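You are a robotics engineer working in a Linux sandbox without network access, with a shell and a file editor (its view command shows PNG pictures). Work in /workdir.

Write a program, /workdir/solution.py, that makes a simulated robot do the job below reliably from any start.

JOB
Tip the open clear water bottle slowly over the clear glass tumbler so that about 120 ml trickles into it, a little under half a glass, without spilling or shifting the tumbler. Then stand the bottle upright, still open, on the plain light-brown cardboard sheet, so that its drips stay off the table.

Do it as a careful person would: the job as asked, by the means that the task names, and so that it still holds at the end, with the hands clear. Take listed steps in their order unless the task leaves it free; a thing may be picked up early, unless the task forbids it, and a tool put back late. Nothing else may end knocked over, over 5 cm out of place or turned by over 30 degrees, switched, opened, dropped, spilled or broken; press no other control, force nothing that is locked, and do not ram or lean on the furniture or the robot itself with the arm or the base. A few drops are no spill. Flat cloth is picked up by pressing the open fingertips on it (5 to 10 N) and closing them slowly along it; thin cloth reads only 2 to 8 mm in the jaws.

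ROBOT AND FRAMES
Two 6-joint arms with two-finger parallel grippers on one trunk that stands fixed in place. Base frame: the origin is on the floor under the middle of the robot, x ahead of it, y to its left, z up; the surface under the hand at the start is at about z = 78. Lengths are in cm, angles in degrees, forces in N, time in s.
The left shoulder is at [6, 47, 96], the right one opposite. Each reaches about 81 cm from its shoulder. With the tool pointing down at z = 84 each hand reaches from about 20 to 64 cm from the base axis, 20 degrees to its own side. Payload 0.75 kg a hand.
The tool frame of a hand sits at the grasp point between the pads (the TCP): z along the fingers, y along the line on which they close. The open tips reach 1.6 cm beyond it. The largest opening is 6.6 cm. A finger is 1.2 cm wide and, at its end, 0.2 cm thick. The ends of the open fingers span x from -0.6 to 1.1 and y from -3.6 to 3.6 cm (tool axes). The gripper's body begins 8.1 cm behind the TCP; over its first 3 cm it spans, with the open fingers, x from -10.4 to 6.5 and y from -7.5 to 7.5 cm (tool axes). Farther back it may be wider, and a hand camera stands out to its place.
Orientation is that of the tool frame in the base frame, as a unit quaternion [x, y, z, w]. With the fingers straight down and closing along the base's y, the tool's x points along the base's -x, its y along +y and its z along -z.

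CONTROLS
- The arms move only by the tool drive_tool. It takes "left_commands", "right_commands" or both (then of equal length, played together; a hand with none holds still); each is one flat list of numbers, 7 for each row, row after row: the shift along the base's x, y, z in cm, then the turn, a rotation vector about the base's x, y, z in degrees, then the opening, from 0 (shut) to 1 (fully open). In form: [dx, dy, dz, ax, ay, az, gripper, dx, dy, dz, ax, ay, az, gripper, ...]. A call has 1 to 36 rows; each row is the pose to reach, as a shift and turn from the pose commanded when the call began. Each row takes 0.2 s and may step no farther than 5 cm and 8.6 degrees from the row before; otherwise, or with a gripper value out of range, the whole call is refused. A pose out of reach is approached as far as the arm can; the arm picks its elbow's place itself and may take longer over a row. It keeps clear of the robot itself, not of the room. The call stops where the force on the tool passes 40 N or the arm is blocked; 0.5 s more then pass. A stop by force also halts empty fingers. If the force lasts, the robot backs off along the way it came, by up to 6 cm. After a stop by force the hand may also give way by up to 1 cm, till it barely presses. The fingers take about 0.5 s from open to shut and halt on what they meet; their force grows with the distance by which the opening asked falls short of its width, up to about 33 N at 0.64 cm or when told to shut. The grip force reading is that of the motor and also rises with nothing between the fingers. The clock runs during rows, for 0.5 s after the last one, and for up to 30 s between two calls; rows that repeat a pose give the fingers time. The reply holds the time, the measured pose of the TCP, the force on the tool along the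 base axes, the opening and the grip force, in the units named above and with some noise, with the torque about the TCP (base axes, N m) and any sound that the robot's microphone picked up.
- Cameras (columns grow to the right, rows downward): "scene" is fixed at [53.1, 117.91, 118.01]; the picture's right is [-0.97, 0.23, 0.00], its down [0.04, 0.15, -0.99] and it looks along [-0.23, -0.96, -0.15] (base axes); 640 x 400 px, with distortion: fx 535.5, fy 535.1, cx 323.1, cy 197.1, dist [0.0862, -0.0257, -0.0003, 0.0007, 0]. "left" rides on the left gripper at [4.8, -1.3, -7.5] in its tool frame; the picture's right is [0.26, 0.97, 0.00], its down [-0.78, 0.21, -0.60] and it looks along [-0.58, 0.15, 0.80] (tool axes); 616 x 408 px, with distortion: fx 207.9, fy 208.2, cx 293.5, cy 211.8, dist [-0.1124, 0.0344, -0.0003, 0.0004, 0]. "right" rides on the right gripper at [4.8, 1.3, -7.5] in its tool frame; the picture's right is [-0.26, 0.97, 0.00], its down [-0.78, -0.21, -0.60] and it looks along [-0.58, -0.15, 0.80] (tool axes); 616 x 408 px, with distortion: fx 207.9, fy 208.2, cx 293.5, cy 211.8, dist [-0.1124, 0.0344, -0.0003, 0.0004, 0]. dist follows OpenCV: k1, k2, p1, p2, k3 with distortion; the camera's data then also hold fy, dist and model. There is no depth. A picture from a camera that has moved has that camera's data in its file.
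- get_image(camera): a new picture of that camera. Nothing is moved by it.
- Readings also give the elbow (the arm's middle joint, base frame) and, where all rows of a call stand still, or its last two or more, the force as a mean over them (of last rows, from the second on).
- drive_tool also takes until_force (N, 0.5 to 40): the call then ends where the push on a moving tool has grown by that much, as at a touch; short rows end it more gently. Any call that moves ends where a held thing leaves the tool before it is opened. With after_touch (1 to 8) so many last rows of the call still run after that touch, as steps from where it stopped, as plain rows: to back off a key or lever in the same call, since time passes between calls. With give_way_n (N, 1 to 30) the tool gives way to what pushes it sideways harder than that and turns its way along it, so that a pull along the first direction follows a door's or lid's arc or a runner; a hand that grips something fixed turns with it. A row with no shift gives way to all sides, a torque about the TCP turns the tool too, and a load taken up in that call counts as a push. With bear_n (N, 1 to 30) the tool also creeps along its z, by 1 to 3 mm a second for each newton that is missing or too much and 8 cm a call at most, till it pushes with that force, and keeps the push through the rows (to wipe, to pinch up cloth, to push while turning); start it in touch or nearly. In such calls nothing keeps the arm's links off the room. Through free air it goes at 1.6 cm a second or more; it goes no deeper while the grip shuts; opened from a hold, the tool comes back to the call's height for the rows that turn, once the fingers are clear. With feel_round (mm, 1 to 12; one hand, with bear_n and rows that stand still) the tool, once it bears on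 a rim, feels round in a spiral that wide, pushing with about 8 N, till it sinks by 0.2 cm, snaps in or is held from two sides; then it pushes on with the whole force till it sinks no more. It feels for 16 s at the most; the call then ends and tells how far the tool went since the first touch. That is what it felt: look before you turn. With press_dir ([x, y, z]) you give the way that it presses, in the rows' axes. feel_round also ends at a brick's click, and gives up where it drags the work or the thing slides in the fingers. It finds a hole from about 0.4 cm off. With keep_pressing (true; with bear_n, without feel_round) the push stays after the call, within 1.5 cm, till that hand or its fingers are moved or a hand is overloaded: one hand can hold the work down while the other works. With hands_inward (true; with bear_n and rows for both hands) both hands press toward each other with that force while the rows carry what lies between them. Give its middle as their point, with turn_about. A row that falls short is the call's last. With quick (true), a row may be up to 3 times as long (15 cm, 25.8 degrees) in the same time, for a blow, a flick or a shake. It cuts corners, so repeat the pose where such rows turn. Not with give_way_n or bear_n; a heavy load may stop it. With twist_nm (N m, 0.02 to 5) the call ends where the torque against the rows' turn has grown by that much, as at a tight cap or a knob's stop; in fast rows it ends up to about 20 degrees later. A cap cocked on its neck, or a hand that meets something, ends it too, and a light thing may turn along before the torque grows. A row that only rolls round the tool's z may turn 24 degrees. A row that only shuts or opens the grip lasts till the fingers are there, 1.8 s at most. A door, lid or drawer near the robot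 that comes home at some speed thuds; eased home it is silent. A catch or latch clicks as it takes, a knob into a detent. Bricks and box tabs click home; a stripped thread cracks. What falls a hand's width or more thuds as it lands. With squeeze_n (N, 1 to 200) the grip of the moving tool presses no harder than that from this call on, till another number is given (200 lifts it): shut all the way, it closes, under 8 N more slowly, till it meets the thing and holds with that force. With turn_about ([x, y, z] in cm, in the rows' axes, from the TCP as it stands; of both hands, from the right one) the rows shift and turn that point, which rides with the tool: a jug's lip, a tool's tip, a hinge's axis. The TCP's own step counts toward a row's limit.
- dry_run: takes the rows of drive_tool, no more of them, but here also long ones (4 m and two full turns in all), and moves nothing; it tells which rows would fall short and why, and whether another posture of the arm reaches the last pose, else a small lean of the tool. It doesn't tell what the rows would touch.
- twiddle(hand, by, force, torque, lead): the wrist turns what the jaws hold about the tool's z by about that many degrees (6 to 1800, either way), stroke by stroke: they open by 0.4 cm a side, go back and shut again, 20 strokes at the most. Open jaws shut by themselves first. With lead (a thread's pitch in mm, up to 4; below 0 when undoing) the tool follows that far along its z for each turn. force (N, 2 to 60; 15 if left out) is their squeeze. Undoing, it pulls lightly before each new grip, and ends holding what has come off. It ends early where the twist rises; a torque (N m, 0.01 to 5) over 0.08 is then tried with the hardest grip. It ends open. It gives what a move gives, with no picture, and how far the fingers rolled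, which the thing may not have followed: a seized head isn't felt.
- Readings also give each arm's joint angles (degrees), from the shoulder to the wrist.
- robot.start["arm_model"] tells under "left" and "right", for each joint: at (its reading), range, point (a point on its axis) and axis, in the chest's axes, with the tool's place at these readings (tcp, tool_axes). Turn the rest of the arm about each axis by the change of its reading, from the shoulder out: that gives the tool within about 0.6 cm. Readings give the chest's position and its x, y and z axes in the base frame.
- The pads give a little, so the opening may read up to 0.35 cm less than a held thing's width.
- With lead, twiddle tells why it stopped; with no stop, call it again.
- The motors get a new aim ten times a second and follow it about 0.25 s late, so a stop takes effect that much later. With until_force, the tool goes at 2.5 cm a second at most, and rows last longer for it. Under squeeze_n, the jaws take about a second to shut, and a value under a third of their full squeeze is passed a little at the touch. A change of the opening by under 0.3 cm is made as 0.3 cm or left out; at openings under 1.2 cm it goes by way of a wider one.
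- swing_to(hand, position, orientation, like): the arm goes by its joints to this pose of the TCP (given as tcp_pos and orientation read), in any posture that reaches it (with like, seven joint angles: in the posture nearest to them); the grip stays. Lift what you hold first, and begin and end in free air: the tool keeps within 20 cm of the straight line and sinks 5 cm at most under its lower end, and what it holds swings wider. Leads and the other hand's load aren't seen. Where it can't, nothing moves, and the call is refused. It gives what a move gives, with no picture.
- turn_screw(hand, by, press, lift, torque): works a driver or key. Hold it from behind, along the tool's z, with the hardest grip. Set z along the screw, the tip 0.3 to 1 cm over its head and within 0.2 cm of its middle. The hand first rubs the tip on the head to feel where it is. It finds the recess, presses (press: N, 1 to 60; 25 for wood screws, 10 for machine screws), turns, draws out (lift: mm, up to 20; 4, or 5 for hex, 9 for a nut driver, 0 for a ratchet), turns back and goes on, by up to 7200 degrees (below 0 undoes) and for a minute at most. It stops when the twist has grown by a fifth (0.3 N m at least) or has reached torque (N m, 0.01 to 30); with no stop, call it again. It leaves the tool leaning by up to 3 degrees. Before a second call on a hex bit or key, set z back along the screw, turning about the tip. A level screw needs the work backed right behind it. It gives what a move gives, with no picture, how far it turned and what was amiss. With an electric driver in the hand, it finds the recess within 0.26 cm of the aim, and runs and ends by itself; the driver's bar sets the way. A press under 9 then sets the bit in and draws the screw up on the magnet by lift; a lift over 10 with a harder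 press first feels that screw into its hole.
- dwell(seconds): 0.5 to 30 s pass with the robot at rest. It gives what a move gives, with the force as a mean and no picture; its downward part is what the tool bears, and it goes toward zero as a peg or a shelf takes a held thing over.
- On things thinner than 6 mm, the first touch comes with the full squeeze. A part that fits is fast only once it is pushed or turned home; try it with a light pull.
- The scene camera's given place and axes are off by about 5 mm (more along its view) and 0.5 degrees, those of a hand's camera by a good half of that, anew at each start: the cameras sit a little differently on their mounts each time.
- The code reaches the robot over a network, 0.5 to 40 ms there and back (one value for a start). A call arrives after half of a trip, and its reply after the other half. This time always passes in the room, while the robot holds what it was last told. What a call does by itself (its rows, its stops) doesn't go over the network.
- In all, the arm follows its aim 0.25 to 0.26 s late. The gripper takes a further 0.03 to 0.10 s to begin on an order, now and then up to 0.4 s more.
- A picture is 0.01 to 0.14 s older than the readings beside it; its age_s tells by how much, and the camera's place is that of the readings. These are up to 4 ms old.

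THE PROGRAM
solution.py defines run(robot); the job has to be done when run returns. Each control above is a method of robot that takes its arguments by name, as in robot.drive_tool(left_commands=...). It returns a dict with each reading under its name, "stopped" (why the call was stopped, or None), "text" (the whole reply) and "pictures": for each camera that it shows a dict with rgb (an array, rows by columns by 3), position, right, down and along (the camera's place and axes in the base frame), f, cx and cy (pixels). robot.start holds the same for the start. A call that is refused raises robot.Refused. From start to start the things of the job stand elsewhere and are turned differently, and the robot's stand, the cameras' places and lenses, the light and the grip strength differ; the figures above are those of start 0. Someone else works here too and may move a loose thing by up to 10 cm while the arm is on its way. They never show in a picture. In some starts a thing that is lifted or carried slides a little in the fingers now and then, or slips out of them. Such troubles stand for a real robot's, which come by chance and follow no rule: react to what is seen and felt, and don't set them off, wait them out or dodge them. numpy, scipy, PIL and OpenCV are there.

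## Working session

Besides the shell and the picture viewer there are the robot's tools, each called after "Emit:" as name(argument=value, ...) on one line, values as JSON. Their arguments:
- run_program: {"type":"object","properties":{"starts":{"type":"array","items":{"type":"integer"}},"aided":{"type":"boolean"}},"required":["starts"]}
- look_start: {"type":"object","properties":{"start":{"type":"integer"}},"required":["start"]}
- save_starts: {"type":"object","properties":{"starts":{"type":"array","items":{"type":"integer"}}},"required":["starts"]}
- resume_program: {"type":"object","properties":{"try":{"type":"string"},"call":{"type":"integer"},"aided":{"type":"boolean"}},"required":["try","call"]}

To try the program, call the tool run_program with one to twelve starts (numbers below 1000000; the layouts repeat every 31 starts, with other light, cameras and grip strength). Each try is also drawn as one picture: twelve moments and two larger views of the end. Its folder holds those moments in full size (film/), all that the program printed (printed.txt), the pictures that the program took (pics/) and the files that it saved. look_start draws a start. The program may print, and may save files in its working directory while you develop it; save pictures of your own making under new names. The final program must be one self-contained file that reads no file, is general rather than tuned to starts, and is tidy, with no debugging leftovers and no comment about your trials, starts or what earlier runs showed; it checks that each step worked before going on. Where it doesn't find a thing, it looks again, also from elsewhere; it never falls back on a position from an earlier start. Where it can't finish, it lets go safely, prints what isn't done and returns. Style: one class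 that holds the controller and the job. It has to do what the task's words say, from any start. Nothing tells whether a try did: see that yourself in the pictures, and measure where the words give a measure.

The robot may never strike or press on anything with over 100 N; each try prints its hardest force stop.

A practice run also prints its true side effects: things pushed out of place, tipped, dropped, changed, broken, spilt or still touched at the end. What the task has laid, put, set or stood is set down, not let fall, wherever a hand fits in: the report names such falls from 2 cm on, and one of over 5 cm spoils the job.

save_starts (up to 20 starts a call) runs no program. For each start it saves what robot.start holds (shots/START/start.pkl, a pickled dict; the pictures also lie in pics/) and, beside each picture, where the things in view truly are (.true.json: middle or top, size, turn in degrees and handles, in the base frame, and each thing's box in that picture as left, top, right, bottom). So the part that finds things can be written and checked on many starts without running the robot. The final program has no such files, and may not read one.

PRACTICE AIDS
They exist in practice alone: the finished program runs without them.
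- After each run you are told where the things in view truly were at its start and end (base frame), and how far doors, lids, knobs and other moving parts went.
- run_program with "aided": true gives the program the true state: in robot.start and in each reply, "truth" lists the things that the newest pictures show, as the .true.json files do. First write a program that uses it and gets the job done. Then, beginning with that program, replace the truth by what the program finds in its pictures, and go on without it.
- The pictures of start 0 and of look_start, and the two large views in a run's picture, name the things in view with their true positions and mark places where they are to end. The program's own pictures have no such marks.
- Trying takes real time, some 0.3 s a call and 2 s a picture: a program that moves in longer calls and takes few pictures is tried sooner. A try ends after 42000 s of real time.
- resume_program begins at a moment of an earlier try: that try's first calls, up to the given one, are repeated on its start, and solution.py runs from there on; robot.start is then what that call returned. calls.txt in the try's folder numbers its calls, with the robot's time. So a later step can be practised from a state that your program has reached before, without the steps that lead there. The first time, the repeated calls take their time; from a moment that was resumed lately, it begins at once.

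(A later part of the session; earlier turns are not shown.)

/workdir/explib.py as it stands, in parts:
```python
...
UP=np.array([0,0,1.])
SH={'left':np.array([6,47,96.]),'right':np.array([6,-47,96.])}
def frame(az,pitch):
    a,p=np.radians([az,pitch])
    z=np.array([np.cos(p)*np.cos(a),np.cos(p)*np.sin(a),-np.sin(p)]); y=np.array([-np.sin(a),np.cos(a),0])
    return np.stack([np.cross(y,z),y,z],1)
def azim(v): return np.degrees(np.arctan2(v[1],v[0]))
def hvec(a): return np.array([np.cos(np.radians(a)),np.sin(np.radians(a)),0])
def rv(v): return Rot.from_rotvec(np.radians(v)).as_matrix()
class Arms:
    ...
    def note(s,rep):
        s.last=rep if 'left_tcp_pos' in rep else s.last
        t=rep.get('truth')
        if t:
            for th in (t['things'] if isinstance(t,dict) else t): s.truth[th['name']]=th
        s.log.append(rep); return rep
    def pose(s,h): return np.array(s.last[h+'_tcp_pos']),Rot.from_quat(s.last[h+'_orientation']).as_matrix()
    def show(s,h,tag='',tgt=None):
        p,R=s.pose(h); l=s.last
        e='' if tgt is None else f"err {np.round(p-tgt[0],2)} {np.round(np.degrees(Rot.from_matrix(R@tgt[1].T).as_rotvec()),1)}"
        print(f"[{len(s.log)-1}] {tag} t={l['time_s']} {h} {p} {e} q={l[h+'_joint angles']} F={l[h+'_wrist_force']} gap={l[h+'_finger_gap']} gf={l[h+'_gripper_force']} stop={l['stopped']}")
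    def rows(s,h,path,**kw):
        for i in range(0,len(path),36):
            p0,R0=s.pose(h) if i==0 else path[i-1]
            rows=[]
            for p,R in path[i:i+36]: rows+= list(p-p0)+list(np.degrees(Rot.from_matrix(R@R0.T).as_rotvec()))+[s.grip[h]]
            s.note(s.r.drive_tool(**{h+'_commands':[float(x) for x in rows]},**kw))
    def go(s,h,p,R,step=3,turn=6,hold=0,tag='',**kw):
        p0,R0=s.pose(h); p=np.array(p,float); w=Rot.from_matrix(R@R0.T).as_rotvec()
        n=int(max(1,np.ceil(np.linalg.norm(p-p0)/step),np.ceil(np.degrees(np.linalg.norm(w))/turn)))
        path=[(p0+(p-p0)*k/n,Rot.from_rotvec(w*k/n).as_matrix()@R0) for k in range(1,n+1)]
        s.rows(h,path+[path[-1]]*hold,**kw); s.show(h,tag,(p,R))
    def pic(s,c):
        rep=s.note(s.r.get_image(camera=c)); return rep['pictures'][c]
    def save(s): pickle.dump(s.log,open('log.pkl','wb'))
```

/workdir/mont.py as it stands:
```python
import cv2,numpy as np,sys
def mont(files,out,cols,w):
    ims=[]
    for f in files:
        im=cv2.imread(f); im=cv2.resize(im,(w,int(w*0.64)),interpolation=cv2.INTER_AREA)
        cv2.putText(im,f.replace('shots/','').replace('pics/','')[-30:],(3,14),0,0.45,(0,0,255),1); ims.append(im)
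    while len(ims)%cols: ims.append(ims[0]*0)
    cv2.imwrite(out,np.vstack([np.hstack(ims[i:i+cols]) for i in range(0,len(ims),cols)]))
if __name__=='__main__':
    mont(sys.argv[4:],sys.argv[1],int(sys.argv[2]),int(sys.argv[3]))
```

Emit:
run_program(starts=[1], aided=true)

```text
start 1: the program ran to its end; ended at 23 s after 29 calls; force stops 0; side effects: none; picture: runs/003_start1/film.png
truly, at the start (base frame, cm): water bottle middle [50.2, -1.0, 88.6], turned -68.0 degrees; tumbler middle [51.6, 15.2, 82.6], turned 117.0 degrees; packing board middle [42.9, -23.6, 78.1], turned -68.0 degrees; kitchen scale tare button middle [59.4, -32.5, 79.9], slid to -0.0 (shut 0.0, open 0.2)
truly, at the end (base frame, cm): water bottle middle [50.2, -1.0, 88.6], turned -68.0 degrees; tumbler middle [51.6, 15.2, 82.6], turned 117.0 degrees; packing board middle [42.9, -23.6, 78.1], turned -68.0 degrees; middle table drawer middle [49.8, -12.5, 65.7], slid to 0.0 (shut 0.0, open 33.0); lid middle [68.0, -5.0, 78.6], turned -90.0 degrees; left table drawer middle [49.8, 39.5, 65.7], slid to 0.0 (shut 0.0, open 33.0); poetry book cover middle [68.0, 31.7, 81.1], turned to -0.0 degrees (shut 0.0, open 180.0); book middle [68.0, 31.2, 79.5], turned -90.0 degrees; kitchen scale tare button middle [59.4, -32.5, 79.9], slid to -0.0 (shut 0.0, open 0.2); kitchen scale middle [68.0, -27.0, 78.9], turned -90.0 degrees; pencil middle [86.5, -4.0, 78.4], turned -81.0 degrees; index card middle [60.5, -45.0, 78.0], turned -85.0 degrees
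truly, parts that move: kitchen scale tare button slides from 0 (shut) to 2 (open) mm: -0 at the start, -0 to -0 on the way, -0 at the end; poetry book cover turns from 0 (shut) to 180 (open) degrees: -0 at the start, -0 to -0 on the way, -0 at the end; left table drawer slides from 0 (shut) to 330 (open) mm: 0 at the start, 0 to 0 on the way, 0 at the end; middle table drawer slides from 0 (shut) to 330 (open) mm: 0 at the start, 0 to 0 on the way, 0 at the end
mbler', 'centre': [51.6, 15.2, 82.6], 'size': [8.0, 7.8, 9.2], 'yaw': 117.0, 'tilt': 0, 'foot_top_z': [78.0, 87.2]}, {'name': 'packing board', 'centre': [42.9, -23.6, 78.1], 'size': [23.0, 15.8, 0.2], 'yaw': -68.0, 'tilt': 0, 'foot_top_z': [78.0, 78.2]}, {'name': 'middle table drawer', 'centre': [49.8, -12.5, 65.7], 'handles': [[29.0, -12.5, 68.0]], 'moves': 'slides', 'axis': [-1.0, 0.0, 0.0], 'now': 0.0, 'shut_open': [0.0, 33.0]}, {'name': 'lid', 'centre': [68.0, -5.0, 78.6], 'size': [3.2, 3.2, 1.3], 'yaw': -90.0, 'tilt': 0, 'foot_top_z': [78.0, 79.3]}, {'name': 'left table drawer', 'centre': [49.8, 39.5, 65.7], 'handles': [[29.0, 39.5, 68.0]], 'moves': 'slides', 'axis': [-1.0, 0.0, 0.0], 'now': 0.0, 'shut_open': [0.0, 33.0]}, {'name': 'poetry book cover', 'centre': [68.0, 31.7, 81.1], 'handles': [[68.0, 38.3, 81.1]], 'moves': 'turns', 'axis': [1.0, 0.0, 0.0], 'pivot': [68.0, 24.8, 81.2], 'now': -0.0, 'shut_open': [0.0, 180.0]}, {'name': 'book', 'centre': [68.0, 31.2, 79.5], 'size': [14.6, 22.0, 3.0], 'yaw': -90.0, 'tilt': 0, 'foot_top_z': [78.0, 81.0]}, {'name': 'kitchen scale tare button', 'centre': [59.4, -32.5, 79.9], 'handles': [[59.4, -32.5, 80.1]], 'moves': 'slides', 'axis': [0.0, 0.0, -1.0], 'now': -0.0, 'shut_open': [0.0, 0.2]}, {'name': 'kitchen scale', 'centre': [68.0, -27.0, 78.9], 'size': [17.0, 22.0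, 1.8], 'yaw': -90.0, 'tilt': 0, 'foot_top_z': [78.0, 79.8]}, {'name': 'pencil', 'centre': [86.5, -4.0, 78.4], 'size': [17.2, 0.8, 0.8], 'yaw': -81.0, 'tilt': 0, 'foot_top_z': [78.0, 78.8]}, {'name': 'index card', 'centre': [60.5, -45.0, 78.0], 'size': [12.7, 7.6, 0.0], 'yaw': -85.0, 'tilt': 0, 'foot_top_z': [78.0, 78.0]}]
0.1 [-0.1   0.37 -0.53] [47.6, 33.6, 0.0, 111.9, -175.2, 40.5, 175.4]
0.2 [-0.12  0.33 -0.51] [47.6, 33.7, 0.0, 111.9, -175.0, 40.5, 175.3]
0.3 [-0.1   0.37 -0.49] [47.7, 33.7, 0.0, 111.8, -174.8, 40.5, 175.2]
0.4 [-0.09  0.5  -0.46] [47.9, 33.8, 0.0, 111.7, -174.5, 40.5, 175.0]
0.5 [-0.11  0.54 -0.45] [47.9, 33.8, 0.0, 111.7, -174.4, 40.5, 175.0]
0.4 [-0.11  0.53 -0.44] [47.9, 33.8, 0.0, 111.7, -174.4, 40.5, 175.0]
0.3 [-0.1   0.58 -0.42] [47.9, 33.8, 0.0, 111.7, -174.5, 40.4, 175.0]
0.2 [-0.11  0.55 -0.41] [47.8, 33.8, 0.0, 111.6, -174.9, 40.4, 175.1]
0.1 [-0.11  0.51 -0.41] [47.8, 33.8, 0.0, 111.6, -175.0, 40.4, 175.1]
0 [-0.12  0.37 -0.39] [47.6, 33.8, 0.0, 111.6, -175.2, 40.4, 175.2]
-0.1 [-0.12  0.31 -0.39] [47.5, 33.8, 0.0, 111.6, -175.4, 40.4, 175.3]
-0.2 [-0.12  0.24 -0.39] [47.4, 33.9, 0.0, 111.5, -175.5, 40.4, 175.4]
```

```bash
cd /workdir; ls runs/003_start1 runs/003_start1/pics | tr '\n' ' '; cut -c1-260 runs/003_start1/printed.txt | head -60; cat runs/003_start1/calls.txt | cut -c1-150| head -8
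```

```text
runs/003_start1: calls.txt film film.png log.pkl pics printed.txt solution.py  runs/003_start1/pics: 000_left.json 000_left.png 000_right.json 000_right.png 000_scene.json 000_scene.png 003_left.json 003_left.png 007_right.json 007_right.png 009_right.json 009_right.png 011_right.json 011_right.png 014_right.json 014_right.png 016_right.json 016_right.png 018_right.json 018_right.png 032_scene.json 032_scene.png /workdir/runs/003_start1 ['.link', 'solution.py', 'printed.txt', 'pics'] [{'name': 'water bottle', 'centre': [50.2, -1.0, 88.6], 'size': [6.4, 6.4, 21.3], 'yaw': -68.0, 'tilt': 0, 'foot_top_z': [78.0, 99.3]}, {'name': 'tumbler', 'centre': [51.6, 15.2, 82.6], '
[1] obs up t=1.9 left [ 41.84  21.84 107.23] err [ 0.08 -0.22 -0.77] [ 0.4  2.  -0. ] q=[34.7, 6.5, 0.0, 80.5, 0.9, 79.9, -0.2] F=[14.7, -10.3, 7.9] gap=6.61 gf=0.1 stop=None
time_s: 1.9
left_tcp_pos: [41.84, 21.84, 107.23]
left_orientation: [0.297, 0.948, -0.041, 0.107]
left_wrist_force: [14.7, -10.3, 7.9]
left_moment: [0.31, 0.29, -0.01]
left_finger_gap: 6.61
left_gripper_force: 0.1
left_joint angles: [34.7, 6.5, 0.0, 80.5, 0.9, 79.9, -0.2]
left_elbow: [13.7, 41.69, 125.11]
right_tcp_pos: [31.29, -16.6, 107.9]
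right_orientation: [-0.001, 1.0, -0.003, -0.003]
right_wrist_force: [-0.5, -2.1, -1.0]
right_moment: [0.03, 0.03, -0.01]
right_finger_gap: 6.61
right_gripper_force: 0.0
right_joint angles: [50.2, 7.6, 0.0, 76.8, 0.1, 96.1, 50.1]
right_elbow: [12.3, -39.4, 124.89]
left joints allow a turn about the tool's z of: [170.0, -170.0]
chest position: [-0.01, 0.01, 96.01]
chest axes: [[1.0, 0.0, 0.0], [0.0, 1.0, 0.0], [0.0, 0.0, 1.0]]
dict_keys(['stopped', 'text', 'time_s', 'left_tcp_pos', 'left_orientation', 'left_wrist_force', 'left_moment', 'left_finger_gap', 'left_gripper_force', 'left_joint angles', 'left_elbow', 'right_tcp_pos', 'right_orientation', 'right_wrist_force', 'right_moment'
[2] obs t=3.9 left [39.85 23.45 89.6 ] err [-0.27  0.24  1.6 ] [-1.5 -1.5 -0.2] q=[34.6, 8.1, 0.0, 114.5, 0.8, 40.3, -1.1] F=[1.9, -1.3, 6.2] gap=6.61 gf=0.1 stop=None
[4] pre up t=7.3 right [ 39.39 -11.78 106.67] err [-1.11 -0.68  0.67] [-3.5  8.8 -4.3] q=[48.6, -6.2, 0.0, 119.3, -81.0, 5.1, 87.1] F=[1.0, 3.8, 1.4] gap=6.61 gf=0.1 stop=None
[5] pre t=9.1 right [ 39.83 -11.43  97.68] err [-0.67 -0.33 10.18] [-1.8  4.4 -2.6] q=[47.8, 5.5, 0.0, 128.8, -171.8, 25.0, 175.7] F=[1.8, 1.6, 7.4] gap=6.61 gf=0.1 stop=None
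[7] pre8 t=11.2 right [43.15 -7.92 89.26] err [-1.51 -1.15  1.76] [-2.9  0.1 -1.3] q=[47.7, 26.1, 0.0, 120.9, -174.9, 39.9, 175.0] F=[-7.2, -8.9, 6.2] gap=6.61 gf=0.0 stop=None
[9] pre8 t=12.2 right [43.78 -7.23 88.31] err [-0.88 -0.46  0.81] [-2.3 -0.6 -1.3] q=[47.7, 29.1, 0.0, 118.9, -174.8, 41.7, 175.0] F=[-7.0, -9.4, 7.1] gap=6.61 gf=0.1 stop=None
[11] pre5.5 t=13.1 right [44.42 -6.26 88.11] err [-1.97 -1.29  0.61] [-1.8 -0.9 -0.9] q=[47.7, 30.9, 0.0, 116.3, -175.7, 41.5, 175.5] F=[-8.7, -6.7, 7.4] gap=6.61 gf=0.0 stop=None
[13] pre5.5 t=14.0 right [45.33 -5.43 87.98] err [-1.06 -0.46  0.48] [-1.2 -1.1 -1.1] q=[47.7, 32.6, 0.0, 113.4, -175.3, 41.0, 175.5] F=[-9.8, -9.0, 4.0] gap=6.61 gf=0.0 stop=None
[15] pre5.5 t=14.8 right [45.75 -5.05 87.73] err [-0.64 -0.08  0.23] [-1.1 -1.2 -1.2] q=[47.6, 33.6, 0.0, 112.0, -175.3, 40.5, 175.5] F=[-10.3, -9.5, 4.0] gap=6.61 gf=0.1 stop=None
time_s: 14.8
left_tcp_pos: [39.77, 23.57, 89.25]
left_orientation: [0.298, 0.943, -0.046, 0.139]
left_wrist_force: [-1.9, 1.3, 4.2]
left_moment: [0.04, 0.22, 0.04]
left_finger_gap: 6.61
left_gripper_force: 0.0
left_joint angles: [34.5, 8.3, 0.0, 114.9, 0.7, 40.0, -1.1]
left_elbow: [14.4, 41.19, 124.8]
right_tcp_pos: [45.75, -5.05, 87.73]
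right_orientation: [-0.311, 0.73, 0.222, 0.567]
right_wrist_force: [-10.3, -9.5, 4.0]
right_moment: [0.27, -0.27, 0.03]
right_finger_gap: 6.61
right_gripper_force: 0.1
right_joint angles: [47.6, 33.6, 0.0, 112.0, -175.3, 40.5, 175.5]
right_elbow: [20.49, -31.1, 117.69]
right hand out of reach, approached as far as the arm can: row 1 (row 1: joint 4, 6 at its end (1 is at the shoulder); short by 0.7 cm and 2.0 degrees)
right joints allow a turn about the tool's z of: [0.0, -350.0]
chest position: [-0.01, 0.01, 96.01]
chest axes: [[1.0, 0.0, 0.0], [0.0, 1.0, 0.0], [0.0, 0.0, 1.0]]
[{'name': 'water bottle', 'centre': [50.2, -1.0, 88.6], 'size': [6.4, 6.4, 21.3], 'yaw': -68.0, 'tilt': 0, 'foot_top_z': [78.0, 99.3]}, {'name': 'tumbler', 'centre': [51.6, 15.2, 82.6], 'size': [8.0, 7.8, 9.2], 'yaw': 117.0, 'tilt': 0, 'foot_top_z': [78.0, 87.
0.1 [-0.1   0.37 -0.53] [47.6, 33.6, 0.0, 111.9, -175.2, 40.5, 175.4]
0.2 [-0.12  0.33 -0.51] [47.6, 33.7, 0.0, 111.9, -175.0, 40.5, 175.3]
0.3 [-0.1   0.37 -0.49] [47.7, 33.7, 0.0, 111.8, -174.8, 40.5, 175.2]
0.4 [-0.09  0.5  -0.46] [47.9, 33.8, 0.0, 111.7, -174.5, 40.5, 175.0]
0.5 [-0.11  0.54 -0.45] [47.9, 33.8, 0.0, 111.7, -174.4, 40.5, 175.0]
0.4 [-0.11  0.53 -0.44] [47.9, 33.8, 0.0, 111.7, -174.4, 40.5, 175.0]
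0.3 [-0.1   0.58 -0.42] [47.9, 33.8, 0.0, 111.7, -174.5, 40.4, 175.0]
1 1.9 s drive_tool
2 3.9 s drive_tool
3 3.9 s get_image
4 7.3 s drive_tool
5 9.1 s drive_tool
6 9.1 s get_image
7 11.2 s drive_tool
8 11.2 s get_image
```

View /workdir/runs/003_start1/film.png

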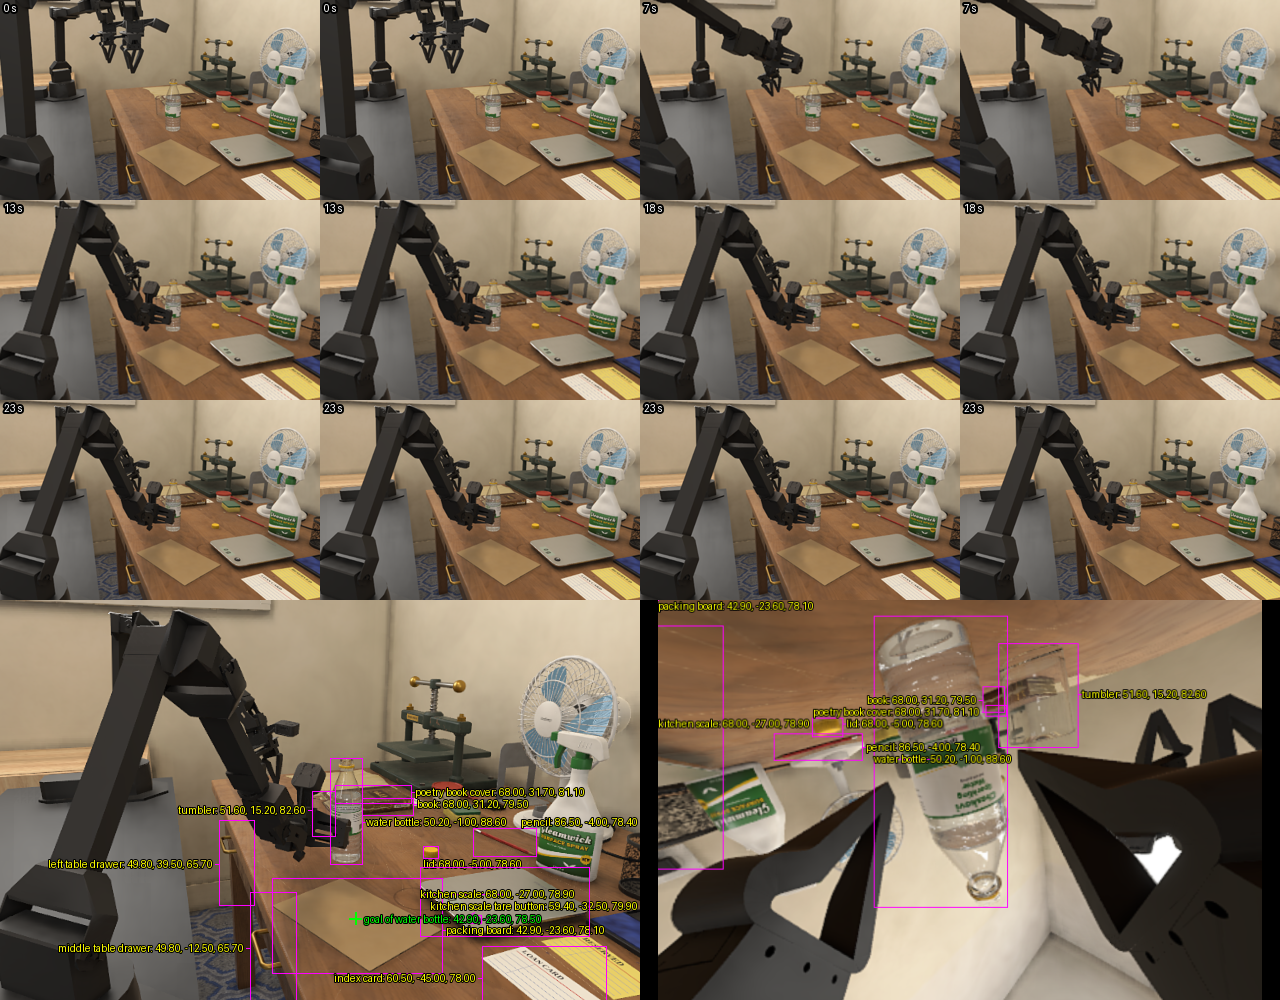

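```bash
cd /workdir; cat >> explib.py <<'E'
def ik(h,p,R,flip=False):
    w=p-20*R[:,2]-SH[h]; az=azim(w); r=np.hypot(w[0],w[1]); d=np.linalg.norm(w); a,b=30.59,30.0
    if d>a+b: return None
    el=np.degrees(np.arctan2(w[2],r))
    up=el+np.degrees(np.arccos((a*a+d*d-b*b)/(2*a*d))); fo=el-np.degrees(np.arccos((b*b+d*d-a*a)/(2*b*d)))
    q2=90-up-11.3; q4=90-fo-q2
    e=Rot.from_matrix(frame(az,-fo).T@R).as_euler('ZYZ',degrees=True)
    if abs(e[0])>90: e=np.array([e[0]-180*np.sign(e[0]),-e[1],(e[2]+360)%360-180])
    k=1 if h=='right' else -1
    return np.array([k*az,q2,0,q4,k*e[0],e[1],k*e[2]])
def swing(A,h,p,R):
    A.note(A.r.swing_to(hand=h,position=[float(x) for x in p],orientation=[float(x) for x in Rot.from_matrix(R).as_quat()],like=[float(x) for x in ik(h,p,R)])); A.show(h,'swing',(p,R))
E
cat > exp2.py <<'E'
def run(robot):
    A=Arms(robot)
    try: job(A)
    finally: A.save()
def job(A):
    b=np.array(A.truth['water bottle']['centre']); t=np.array(A.truth['tumbler']['centre']); c=np.array(A.truth['packing board']['centre'])
    h='right'; o='left'
    for x in (h,o): print(np.round(ik(x,*A.pose(x)),1),A.last[x+'_joint angles'])
    az=azim(t-SH[o]); A.go(o,np.r_[(t-12*hvec(az))[:2],108],frame(az,75),tag='obs up')
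    A.go(o,np.r_[(t-16*hvec(az))[:2],86],frame(az,80),tag='obs')
    A.pic(o)
    az=azim(b-SH[h]); R=frame(az,12); g=np.r_[b[:2],87.5]
    swing(A,h,np.r_[(g-16*hvec(az))[:2],96],R); print(A.last['text'].split('\n')[-4:])
    A.go(h,g-14*hvec(az),R,tag='pre'); A.pic(h)
    for d in [8,8,5.5,5.5,5.5]:
        A.go(h,g-d*hvec(az),R,tag=f'pre{d}',step=1.5,hold=2); A.pic(h)
    for d in [4,3,2,1,0,-1]:
        A.go(h,g-d*hvec(az),R,tag=f'pre{d}',step=.5,hold=2); A.pic(h); print(A.truth['water bottle'])
    A.grip[h]=0
    p,R=A.pose(h); A.rows(h,[(p,R)]*3,squeeze_n=20); A.show(h,'shut'); A.pic(h);print(A.truth['water bottle'])
    A.go(h,p+[0,0,5],R,step=1,hold=2,tag='lift'); A.pic(h);print(A.truth['water bottle'])
E
cat explib.py exp2.py > solution.py
```

```text
(no output)
```

Emit:
run_program(starts=[1], aided=true)

```text
start 1: the program ran to its end; ended at 27 s after 32 calls; force stops 0; side effects: water is still touched; picture: runs/004_start1/film.png
truly, at the start (base frame, cm): water bottle middle [50.2, -1.0, 88.6], turned -68.0 degrees; tumbler middle [51.6, 15.2, 82.6], turned 117.0 degrees; packing board middle [42.9, -23.6, 78.1], turned -68.0 degrees; kitchen scale tare button middle [59.4, -32.5, 79.9], slid to -0.0 (shut 0.0, open 0.2)
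truly, at the end (base frame, cm): water bottle middle [50.5, -0.4, 90.0], turned -52.0 degrees; tumbler middle [51.6, 15.2, 82.6], turned 117.0 degrees; packing board middle [42.9, -23.6, 78.1], turned -68.0 degrees; lid middle [68.0, -5.0, 78.6], turned -90.0 degrees; middle table drawer middle [49.8, -12.5, 65.7], slid to 0.0 (shut 0.0, open 33.0); left table drawer middle [49.8, 39.5, 65.7], slid to 0.0 (shut 0.0, open 33.0); poetry book cover middle [68.0, 31.7, 81.1], turned to -0.0 degrees (shut 0.0, open 180.0); book middle [68.0, 31.2, 79.5], turned -90.0 degrees; kitchen scale middle [68.0, -27.0, 78.9], turned -90.0 degrees; kitchen scale tare button middle [59.4, -32.5, 79.9], slid to -0.0 (shut 0.0, open 0.2); pencil middle [86.5, -4.0, 78.4], turned -81.0 degrees; sponge middle [87.5, 13.5, 79.6]; spray bottle trigger middle [86.7, -16.6, 100.5], turned to -0.0 degrees (shut 0.0, open 20.0); spray bottle middle [88.0, -20.0, 91.5], turned -70.0 degrees
truly, parts that move: kitchen scale tare button slides from 0 (shut) to 2 (open) mm: -0 at the start, -0 to -0 on the way, -0 at the end; poetry book cover turns from 0 (shut) to 180 (open) degrees: -0 at the start, -0 to -0 on the way, -0 at the end; left table drawer slides from 0 (shut) to 330 (open) mm: 0 at the start, 0 to 0 on the way, 0 at the end; middle table drawer slides from 0 (shut) to 330 (open) mm: 0 at the start, 0 to 0 on the way, 0 at the end; spray bottle trigger turns from 0 (shut) to 20 (open) degrees: -0 at the start, -0 to -0 on the way, -0 at the end
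0, -45.0, 0.2] F=[-3.5, -4.9, 7.0] gap=6.61 gf=0.1 stop=None
[17] pre4 t=16.9 right [47.41 -4.09 87.48] err [-0.02 -0.21 -0.02] [ 0.4  0.2 -0.3] q=[46.1, 37.4, 0.0, 107.7, 0.1, -43.3, 0.3] F=[-9.1, -11.5, 5.8] gap=6.61 gf=0.0 stop=None
{'name': 'water bottle', 'centre': [50.2, -1.0, 88.6], 'size': [6.4, 6.4, 21.3], 'yaw': -68.0, 'tilt': 0, 'foot_top_z': [78.0, 99.3]}
[19] pre3 t=18.4 right [48.18 -3.15 87.43] err [ 0.06  0.01 -0.07] [ 0.1 -0.1  0.1] q=[46.1, 38.8, 0.0, 104.6, -0.2, -41.5, 0.0] F=[-9.7, -10.3, 6.3] gap=6.61 gf=0.1 stop=None
{'name': 'water bottle', 'centre': [50.2, -1.0, 88.6], 'size': [6.4, 6.4, 21.3], 'yaw': -68.0, 'tilt': 0, 'foot_top_z': [78.0, 99.3]}
[21] pre2 t=19.8 right [48.74 -2.42 87.46] err [-0.07  0.02 -0.04] [-0.4  0.  -0.1] q=[46.2, 39.6, 0.0, 102.2, 0.1, -39.5, -0.4] F=[-9.0, -11.9, 5.4] gap=6.61 gf=0.2 stop=None
{'name': 'water bottle', 'centre': [50.2, -1.0, 88.6], 'size': [6.4, 6.4, 21.3], 'yaw': -68.0, 'tilt': 0, 'foot_top_z': [78.0, 99.3]}
[23] pre1 t=21.3 right [49.56 -1.67 87.45] err [ 0.05  0.05 -0.05] [-0.1 -0.  -0. ] q=[46.2, 41.1, 0.0, 99.3, 0.1, -38.2, -0.3] F=[-8.3, -8.2, 8.2] gap=6.61 gf=0.1 stop=None
{'name': 'water bottle', 'centre': [50.3, -0.9, 88.6], 'size': [6.4, 6.4, 21.3], 'yaw': -64.0, 'tilt': 0, 'foot_top_z': [78.0, 99.3]}
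[25] pre0 t=22.6 right [50.24 -1.02 87.56] err [ 0.04 -0.02  0.06] [ 0.2 -0.2 -0. ] q=[46.1, 42.1, 0.0, 96.8, 0.1, -37.1, -0.2] F=[-10.9, -12.6, 6.6] gap=6.61 gf=0.1 stop=None
{'name': 'water bottle', 'centre': [50.5, -0.7, 88.7], 'size': [6.4, 6.4, 21.3], 'yaw': -58.0, 'tilt': 0, 'foot_top_z': [78.0, 99.3]}
[27] pre-1 t=24.0 right [50.94 -0.34 87.52] err [ 0.05 -0.06  0.02] [-0.1  0.3 -0. ] q=[46.0, 43.2, 0.0, 94.0, -0.3, -34.9, 0.4] F=[-8.7, -11.3, 6.0] gap=6.61 gf=0.2 stop=None
{'name': 'water bottle', 'centre': [50.7, -0.6, 88.6], 'size': [6.4, 6.4, 21.3], 'yaw': -52.0, 'tilt': 0, 'foot_top_z': [78.0, 99.3]}
[29] shut t=25.3 right [50.99 -0.35 87.52]  q=[46.0, 43.3, 0.0, 93.9, -0.1, -34.9, 0.3] F=[-7.5, -10.6, 6.3] gap=5.65 gf=18.4 stop=None
{'name': 'water bottle', 'centre': [50.6, -0.5, 88.7], 'size': [6.4, 6.4, 21.3], 'yaw': -52.0, 'tilt': 0, 'foot_top_z': [78.0, 99.3]}
[31] lift t=27.4 right [50.79 -0.35 88.79] err [-0.15 -0.01 -3.73] [-2.4  2.3  0. ] q=[46.1, 40.3, 0.0, 93.9, -0.2, -28.7, 0.2] F=[10.2, 10.4, -16.0] gap=5.65 gf=17.8 stop=None
{'name': 'water bottle', 'centre': [50.5, -0.4, 90.0], 'size': [6.4, 6.4, 21.3], 'yaw': -52.0, 'tilt': 1, 'foot_top_z': [79.3, 100.6]}
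```

```bash
cd /workdir; cut -c1-230 runs/004_start1/printed.txt | head -14; ls runs/004_start1/pics/*.png | tr '\n' ' '; cd runs/004_start1/pics; python3 ../../../mont.py ../../../view/a.png 3 616 $(ls *_left.png | tail -1) $(ls *_right.png | sed -n '2p;4p;7p;9p;10p;12p;14p;15p')
```

```text
[50.2  7.5  0.  76.9  0.  96.1 50.1] [50.2, 7.6, 0.0, 76.9, 0.1, 96.1, 50.1]
[60.  11.8  0.  71.2 -0.1 97.6 59.8] [59.9, 12.0, 0.0, 71.1, 0.1, 97.6, 59.8]
[1] obs up t=1.9 left [ 41.87  21.87 107.23] err [ 0.11 -0.19 -0.77] [ 0.3  2.1 -0.1] q=[34.6, 6.5, 0.0, 80.6, 0.9, 79.8, -0.4] F=[14.7, -10.2, 7.9] gap=6.61 gf=0.1 stop=None
[2] obs t=4.2 left [38.29 24.66 87.53] err [-0.19  0.31  1.53] [-1.2 -1.9 -0.1] q=[34.7, 9.3, 0.0, 116.6, 0.0, 41.9, -0.3] F=[2.2, -0.8, 6.3] gap=6.61 gf=0.1 stop=None
[4] swing t=7.6 right [ 39.07 -12.44  95.84] err [-0.04  0.1  -0.16] [-0.1  0.4  0.1] q=[46.2, 9.7, 0.0, 134.9, -0.1, -42.2, 0.2] F=[1.0, 3.1, 7.2] gap=6.61 gf=0.1 stop=None
['right_joint angles: [46.2, 9.7, 0.0, 134.9, -0.1, -42.2, 0.2]', 'right_elbow: [13.6, -39.11, 124.61]', 'chest position: [-0.01, 0.01, 96.01]', 'chest axes: [[1.0, 0.0, 0.0], [0.0, 1.0, 0.0], [0.0, 0.0, 1.0]]']
[5] pre t=8.7 right [ 40.05 -11.45  87.12] err [-0.45 -0.35 -0.38] [-0.9  0.5  0.3] q=[46.1, 27.9, 0.0, 131.7, -0.3, -56.5, -0.1] F=[-7.9, -5.8, 7.8] gap=6.61 gf=0.1 stop=None
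[7] pre8 t=10.6 right [44.76 -6.83 87.4 ] err [ 0.1  -0.06 -0.1 ] [ 0.3 -0.1 -0.5] q=[46.2, 33.7, 0.0, 117.0, 0.7, -48.9, -0.2] F=[-8.1, -10.0, 5.3] gap=6.61 gf=0.0 stop=None
[9] pre8 t=11.8 right [44.64 -6.69 87.28] err [-0.02  0.08 -0.22] [-0.1 -0.1  0.1] q=[46.2, 33.8, 0.0, 116.9, 0.0, -48.5, -0.2] F=[-8.6, -6.3, 3.5] gap=6.61 gf=0.1 stop=None
[11] pre5.5 t=13.1 right [46.38 -4.92 87.66] err [-0.01  0.05  0.16] [-0.1 -0.1  0.1] q=[46.1, 35.6, 0.0, 111.1, -0.2, -44.6, -0.1] F=[-10.3, -9.6, 4.6] gap=6.61 gf=0.1 stop=None
[13] pre5.5 t=14.2 right [46.46 -4.95 87.5 ] err [0.07 0.02 0.  ] [-0.2 -0.1  0.2] q=[46.0, 35.9, 0.0, 110.9, -0.3, -44.6, 0.0] F=[-9.7, -9.0, 6.7] gap=6.61 gf=0.0 stop=None
[15] pre5.5 t=15.4 right [46.53 -4.99 87.46] err [ 0.14 -0.02 -0.04] [ 0.3  0.1 -0.1] q=[46.0, 36.1, 0.0, 110.9, 0.0, -45.0, 0.2] F=[-3.5, -4.9, 7.0] gap=6.61 gf=0.1 stop=None
[17] pre4 t=16.9 right [47.41 -4.09 87.48] err [-0.02 -0.21 -0.02] [ 0.4  0.2 -0.3] q=[46.1, 37.4, 0.0, 107.7, 0.1, -43.3, 0.3] F=[-9.1, -11.5, 5.8] gap=6.61 gf=0.0 stop=None
{'name': 'water bottle', 'centre': [50.2, -1.0, 88.6], 'size': [6.4, 6.4, 21.3], 'yaw': -68.0, 'tilt': 0, 'foot_top_z': [78.0, 99.3]}
runs/004_start1/pics/000_left.png runs/004_start1/pics/000_right.png runs/004_start1/pics/000_scene.png runs/004_start1/pics/003_left.png runs/004_start1/pics/007_right.png runs/004_start1/pics/009_right.png runs/004_start1/pics/011_right.png runs/004_start1/pics/014_right.png runs/004_start1/pics/016_right.png runs/004_start1/pics/018_right.png runs/004_start1/pics/020_right.png runs/004_start1/pics/023_right.png runs/004_start1/pics/025_right.png runs/004_start1/pics/027_right.png runs/004_start1/pics/029_right.png runs/004_start1/pics/032_right.png runs/004_start1/pics/034_right.png runs/004_start1/pics/036_right.png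 
```

View /workdir/view/a.png

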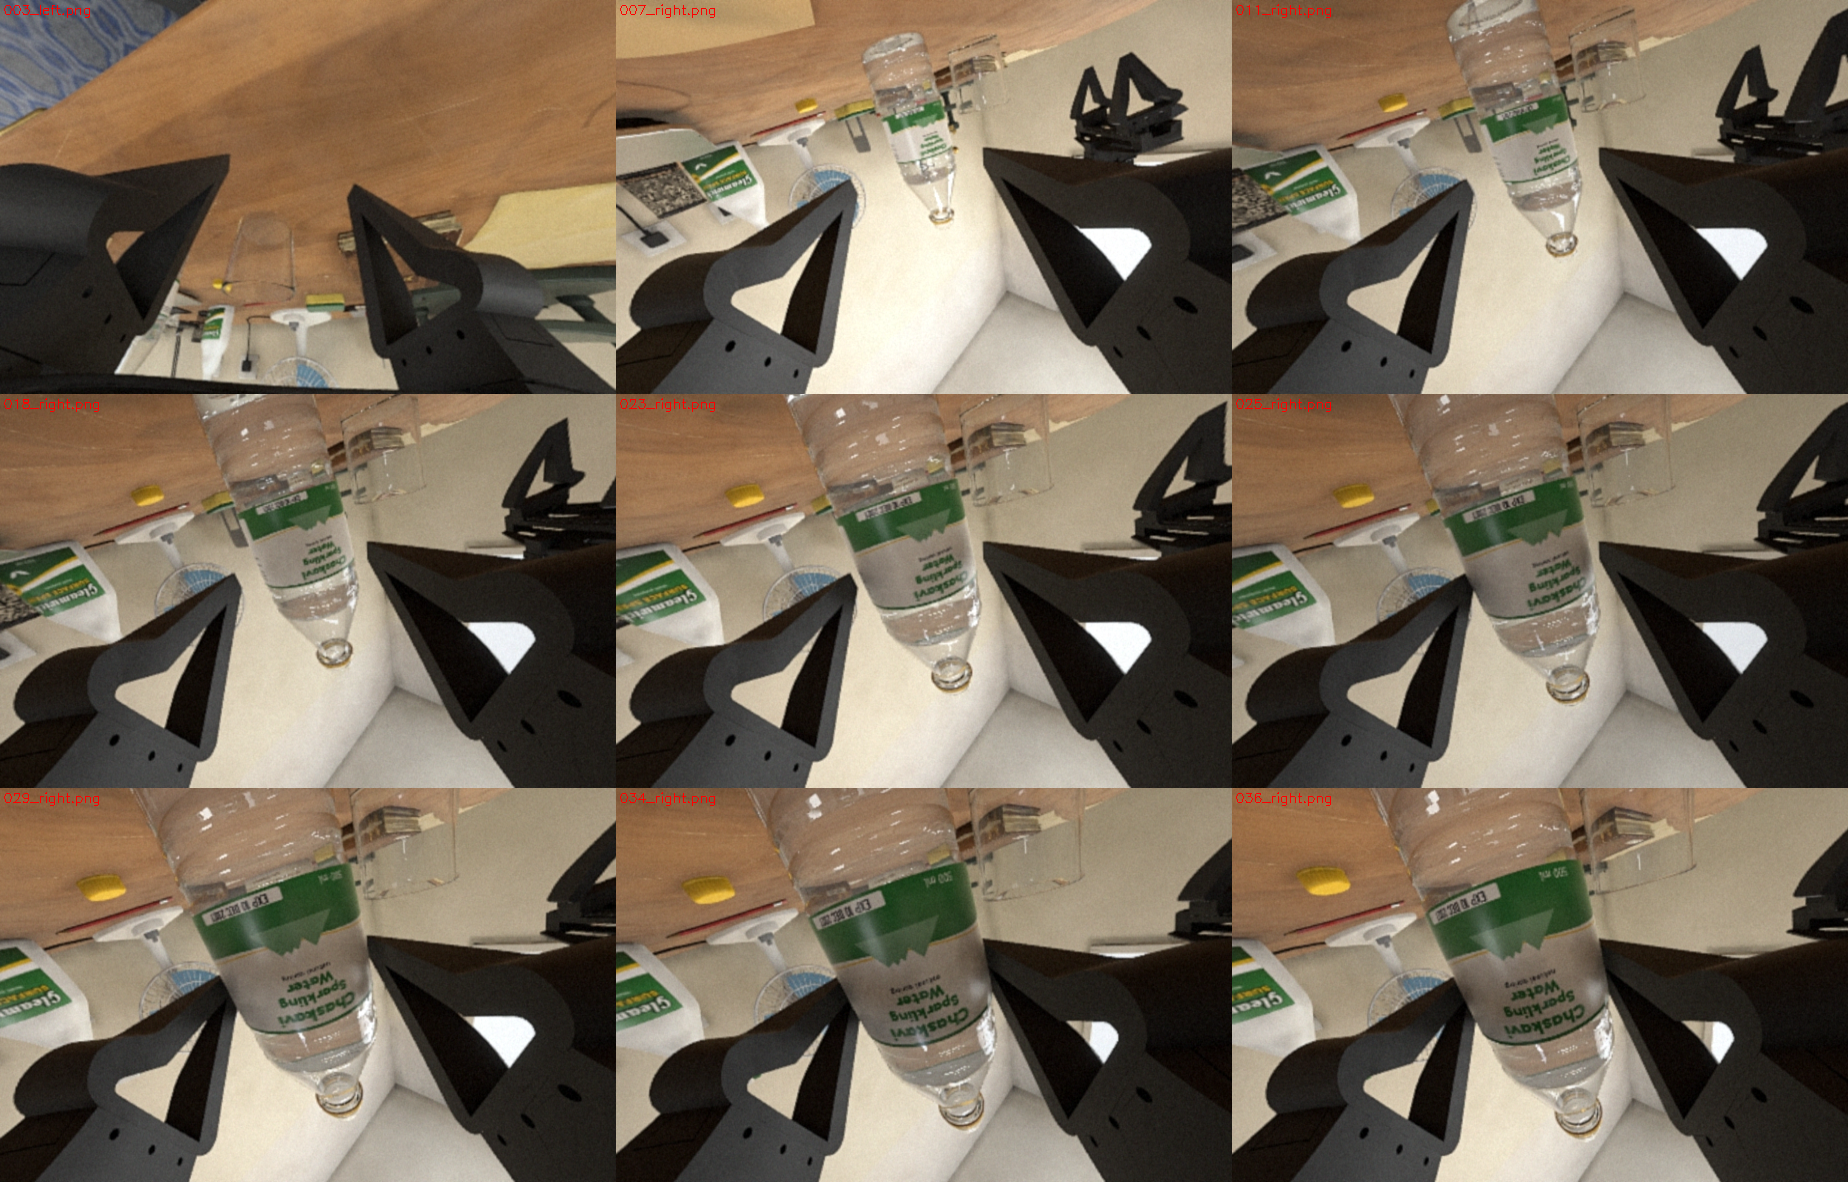

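```bash
cd /workdir; cat > exp3.py <<'E'
def run(robot):
    A=Arms(robot); A.grip['right']=0
    try: job(A)
    finally: A.save()
def job(A):
    t=np.array([51.6,15.2,78]); h='right'; o='left'
    az=azim(t-SH[o])
    for i in range(2): A.go(o,np.r_[(t-13*hvec(az))[:2],90],frame(az,62),tag='obs')
    A.pic(o)
    psi,al=38,115
    R0=frame(psi,12); k=hvec(al+90)
    lip_tool=R0.T@(11.7*UP+1.2*hvec(al)-0.3*hvec(psi))
    def pose(th):
        R=rv(th*k)@R0; lip=t-1.5*hvec(al)+[0,0,13+max(0,70-th)*0.17]-hvec(al)*max(0,60-th)*0.15
        return lip-R@lip_tool,R
    p,R=A.pose(h); A.go(h,p+[0,0,3],frame(46,12),step=1,hold=2,tag='lift')
    for th in [0,20,40,55,62,62]:
        A.go(h,*pose(th),step=1,turn=3,hold=2,tag=f'th{th}'); A.pic(o); print(A.truth['water bottle'])
    print(A.last['text'].split('\n')[17:])
    for th in np.arange(64,83,1.5):
        A.go(h,*pose(th),step=1,turn=.5,hold=8,tag=f'th{th}'); print(A.last['text'].split('\n')[19:],[k for k in A.last if k not in A.log[1]]); A.pic(o); A.pic(h); print(A.truth['water bottle'],A.truth['tumbler'],[n for n in A.truth if 'wat' in n])
    for th in [72,60,40,20,0]:
        A.go(h,*pose(th),step=1,turn=3,hold=2,tag=f'th{th}'); A.pic(o)
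    A.pic('scene'); A.pic(h)
    for d,z,pi in [(13,82,62),(13,85,62),(8,95,70),(5,95,90),(12,84,40)]:
        A.go(o,np.r_[(t-d*hvec(az))[:2],z+1],frame(az,pi),tag='obs'); A.pic(o)
E
cat explib.py exp3.py > solution.py
```

```text
(no output)
```

Emit:
resume_program(try="004_start1", call=32, aided=true)

```text
start 1: the program ran to its end; ended at 96 s after 77 calls; force stops 1, the hardest at 40 N; side effects: water is still touched; picture: runs/005_start1/film.png
truly, at the start (base frame, cm): water bottle middle [50.2, -1.0, 88.6], turned -68.0 degrees; tumbler middle [51.6, 15.2, 82.6], turned 117.0 degrees; packing board middle [42.9, -23.6, 78.1], turned -68.0 degrees; kitchen scale tare button middle [59.4, -32.5, 79.9], slid to -0.0 (shut 0.0, open 0.2)
truly, at the end (base frame, cm): water bottle middle [56.2, 4.7, 91.0], turned -60.0 degrees; tumbler middle [51.6, 15.2, 82.6], turned 117.0 degrees; packing board middle [42.9, -23.6, 78.1], turned -68.0 degrees; lid middle [68.0, -5.0, 78.6], turned -90.0 degrees; left table drawer middle [49.8, 39.5, 65.7], slid to 0.0 (shut 0.0, open 33.0); poetry book cover middle [68.0, 31.7, 81.1], turned to -0.0 degrees (shut 0.0, open 180.0); book middle [68.0, 31.2, 79.5], turned -90.0 degrees; middle table drawer middle [49.8, -12.5, 65.7], slid to 0.0 (shut 0.0, open 33.0); pencil middle [86.5, -4.0, 78.4], turned -81.0 degrees; sponge middle [87.5, 13.5, 79.6]; kitchen scale middle [68.0, -27.0, 78.9], turned -90.0 degrees; spray bottle trigger middle [86.7, -16.6, 100.5], turned to -0.0 degrees (shut 0.0, open 20.0); kitchen scale tare button middle [59.4, -32.5, 79.9], slid to -0.0 (shut 0.0, open 0.2); book label middle [83.2, 30.0, 78.0], turned -90.0 degrees; spray bottle middle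 [88.0, -20.0, 91.5], turned -70.0 degrees; paste tub lid middle [91.5, 27.0, 82.6], turned -90.0 degrees
truly, parts that move: kitchen scale tare button slides from 0 (shut) to 2 (open) mm: -0 at the start, -0 to -0 on the way, -0 at the end; poetry book cover turns from 0 (shut) to 180 (open) degrees: -0 at the start, -0 to -0 on the way, -0 at the end; left table drawer slides from 0 (shut) to 330 (open) mm: 0 at the start, 0 to 0 on the way, 0 at the end; middle table drawer slides from 0 (shut) to 330 (open) mm: 0 at the start, 0 to 0 on the way, 0 at the end; spray bottle trigger turns from 0 (shut) to 20 (open) degrees: -0 at the start, -0 to -0 on the way, -0 at the end; desk fan speed dial turns from 0 (shut) to 120 (open) degrees: 0 at the start, 0 to 0 on the way, 0 at the end
of: [330.0, -20.0]", 'chest position: [0.0, 0.01, 96.01]', 'chest axes: [[1.0, 0.0, -0.0001], [0.0, 1.0, 0.0], [0.0001, 0.0, 1.0]]', 'stops so far: 1, the hardest at 40 N', 'stopped in row 6 (right hand): the force on the tool passed its limit at 40 N (the readings are from after the stop); the commanded pose is now the measured one'] ['left_mean force', 'right_mean force', "right joints allow a turn about the tool's z of", 'stops so far', 'stopped in row 6 (right hand)']
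{'name': 'water bottle', 'centre': [57.0, 2.7, 90.1], 'size': [6.4, 6.4, 21.3], 'yaw': -29.0, 'tilt': 82, 'foot_top_z': [85.2, 95.0]} {'name': 'tumbler', 'centre': [51.6, 15.2, 82.6], 'size': [8.0, 7.8, 9.2], 'yaw': 117.0, 'tilt': 0, 'foot_top_z': [78.0, 87.2]} ['water bottle']
[56] th72 t=80.3 right [57.23  3.68 88.77] err [-0.12  0.12  0.31] [ 0.3 -0.2 -0.1] q=[53.9, 57.9, 0.0, 57.2, 81.8, -35.7, -142.9] F=[1.8, 3.1, 0.8] gap=5.63 gf=17.8 stop=None
[58] th60 t=82.2 right [57.06  4.31 88.  ] err [0.04 0.04 0.17] [ 0.2 -0.1 -0.3] q=[53.4, 57.9, 0.0, 57.9, 80.4, -31.8, -130.0] F=[2.9, 5.9, 0.6] gap=5.63 gf=17.9 stop=None
[60] th40 t=84.5 right [57.8   2.97 86.62] err [ 0.49 -0.67 -1.25] [-3.1 -1.  -0.3] q=[50.3, 56.2, 0.0, 63.6, 67.8, -25.2, -102.0] F=[16.0, 14.6, -7.0] gap=5.56 gf=18.6 stop=None
[62] th20 t=87.1 right [56.99  4.11 87.77] err [-0.19  0.17 -1.12] [ 0.6  1.5 -1. ] q=[49.5, 54.2, 0.0, 66.2, 52.6, -20.6, -64.6] F=[14.2, 10.9, -10.2] gap=5.58 gf=18.6 stop=None
[64] th0 t=89.4 right [56.34  5.28 89.83] err [-0.44  0.5  -1.37] [-0.3  1.7 -0.4] q=[49.1, 52.6, 0.0, 67.4, 35.1, -19.6, -30.0] F=[14.4, 16.7, -14.2] gap=5.54 gf=16.9 stop=None
[68] obs t=90.6 left [41.06 22.55 83.74] err [ 0.12 -0.09  0.74] [-0.2 -1.1 -0.4] q=[35.0, 14.2, 0.0, 124.2, -1.1, 12.7, 0.5] F=[2.7, -2.0, 5.3] gap=6.61 gf=0.1 stop=None
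[70] obs t=91.3 left [40.36 23.07 84.05] err [-0.58  0.43 -1.95] [1.  1.9 0.1] q=[34.8, 13.1, 0.0, 123.7, 0.6, 17.4, -0.5] F=[-2.1, -0.3, -10.7] gap=6.61 gf=0.0 stop=None
[72] obs t=92.8 left [45.48 19.67 97.25] err [ 0.44 -0.11  1.25] [-0.9 -1.4  0.4] q=[34.7, 11.5, 0.0, 94.7, -0.2, 52.1, 0.3] F=[-12.5, 8.5, -2.8] gap=6.61 gf=0.1 stop=None
[74] obs t=94.1 left [47.56 18.06 95.97] err [ 0.06 -0.   -0.03] [-0.  -0.1 -0. ] q=[34.9, 31.5, 0.0, 63.4, 0.0, 85.1, -0.1] F=[-16.7, 13.6, -4.8] gap=6.61 gf=0.0 stop=None
[76] obs t=96.5 left [42.01 21.72 85.62] err [ 0.25 -0.34  0.62] [-0.   0.2 -0.2] q=[35.0, 13.3, 0.0, 134.4, -0.6, -17.5, 0.5] F=[3.5, -1.5, 7.5] gap=6.61 gf=0.1 stop=None
```

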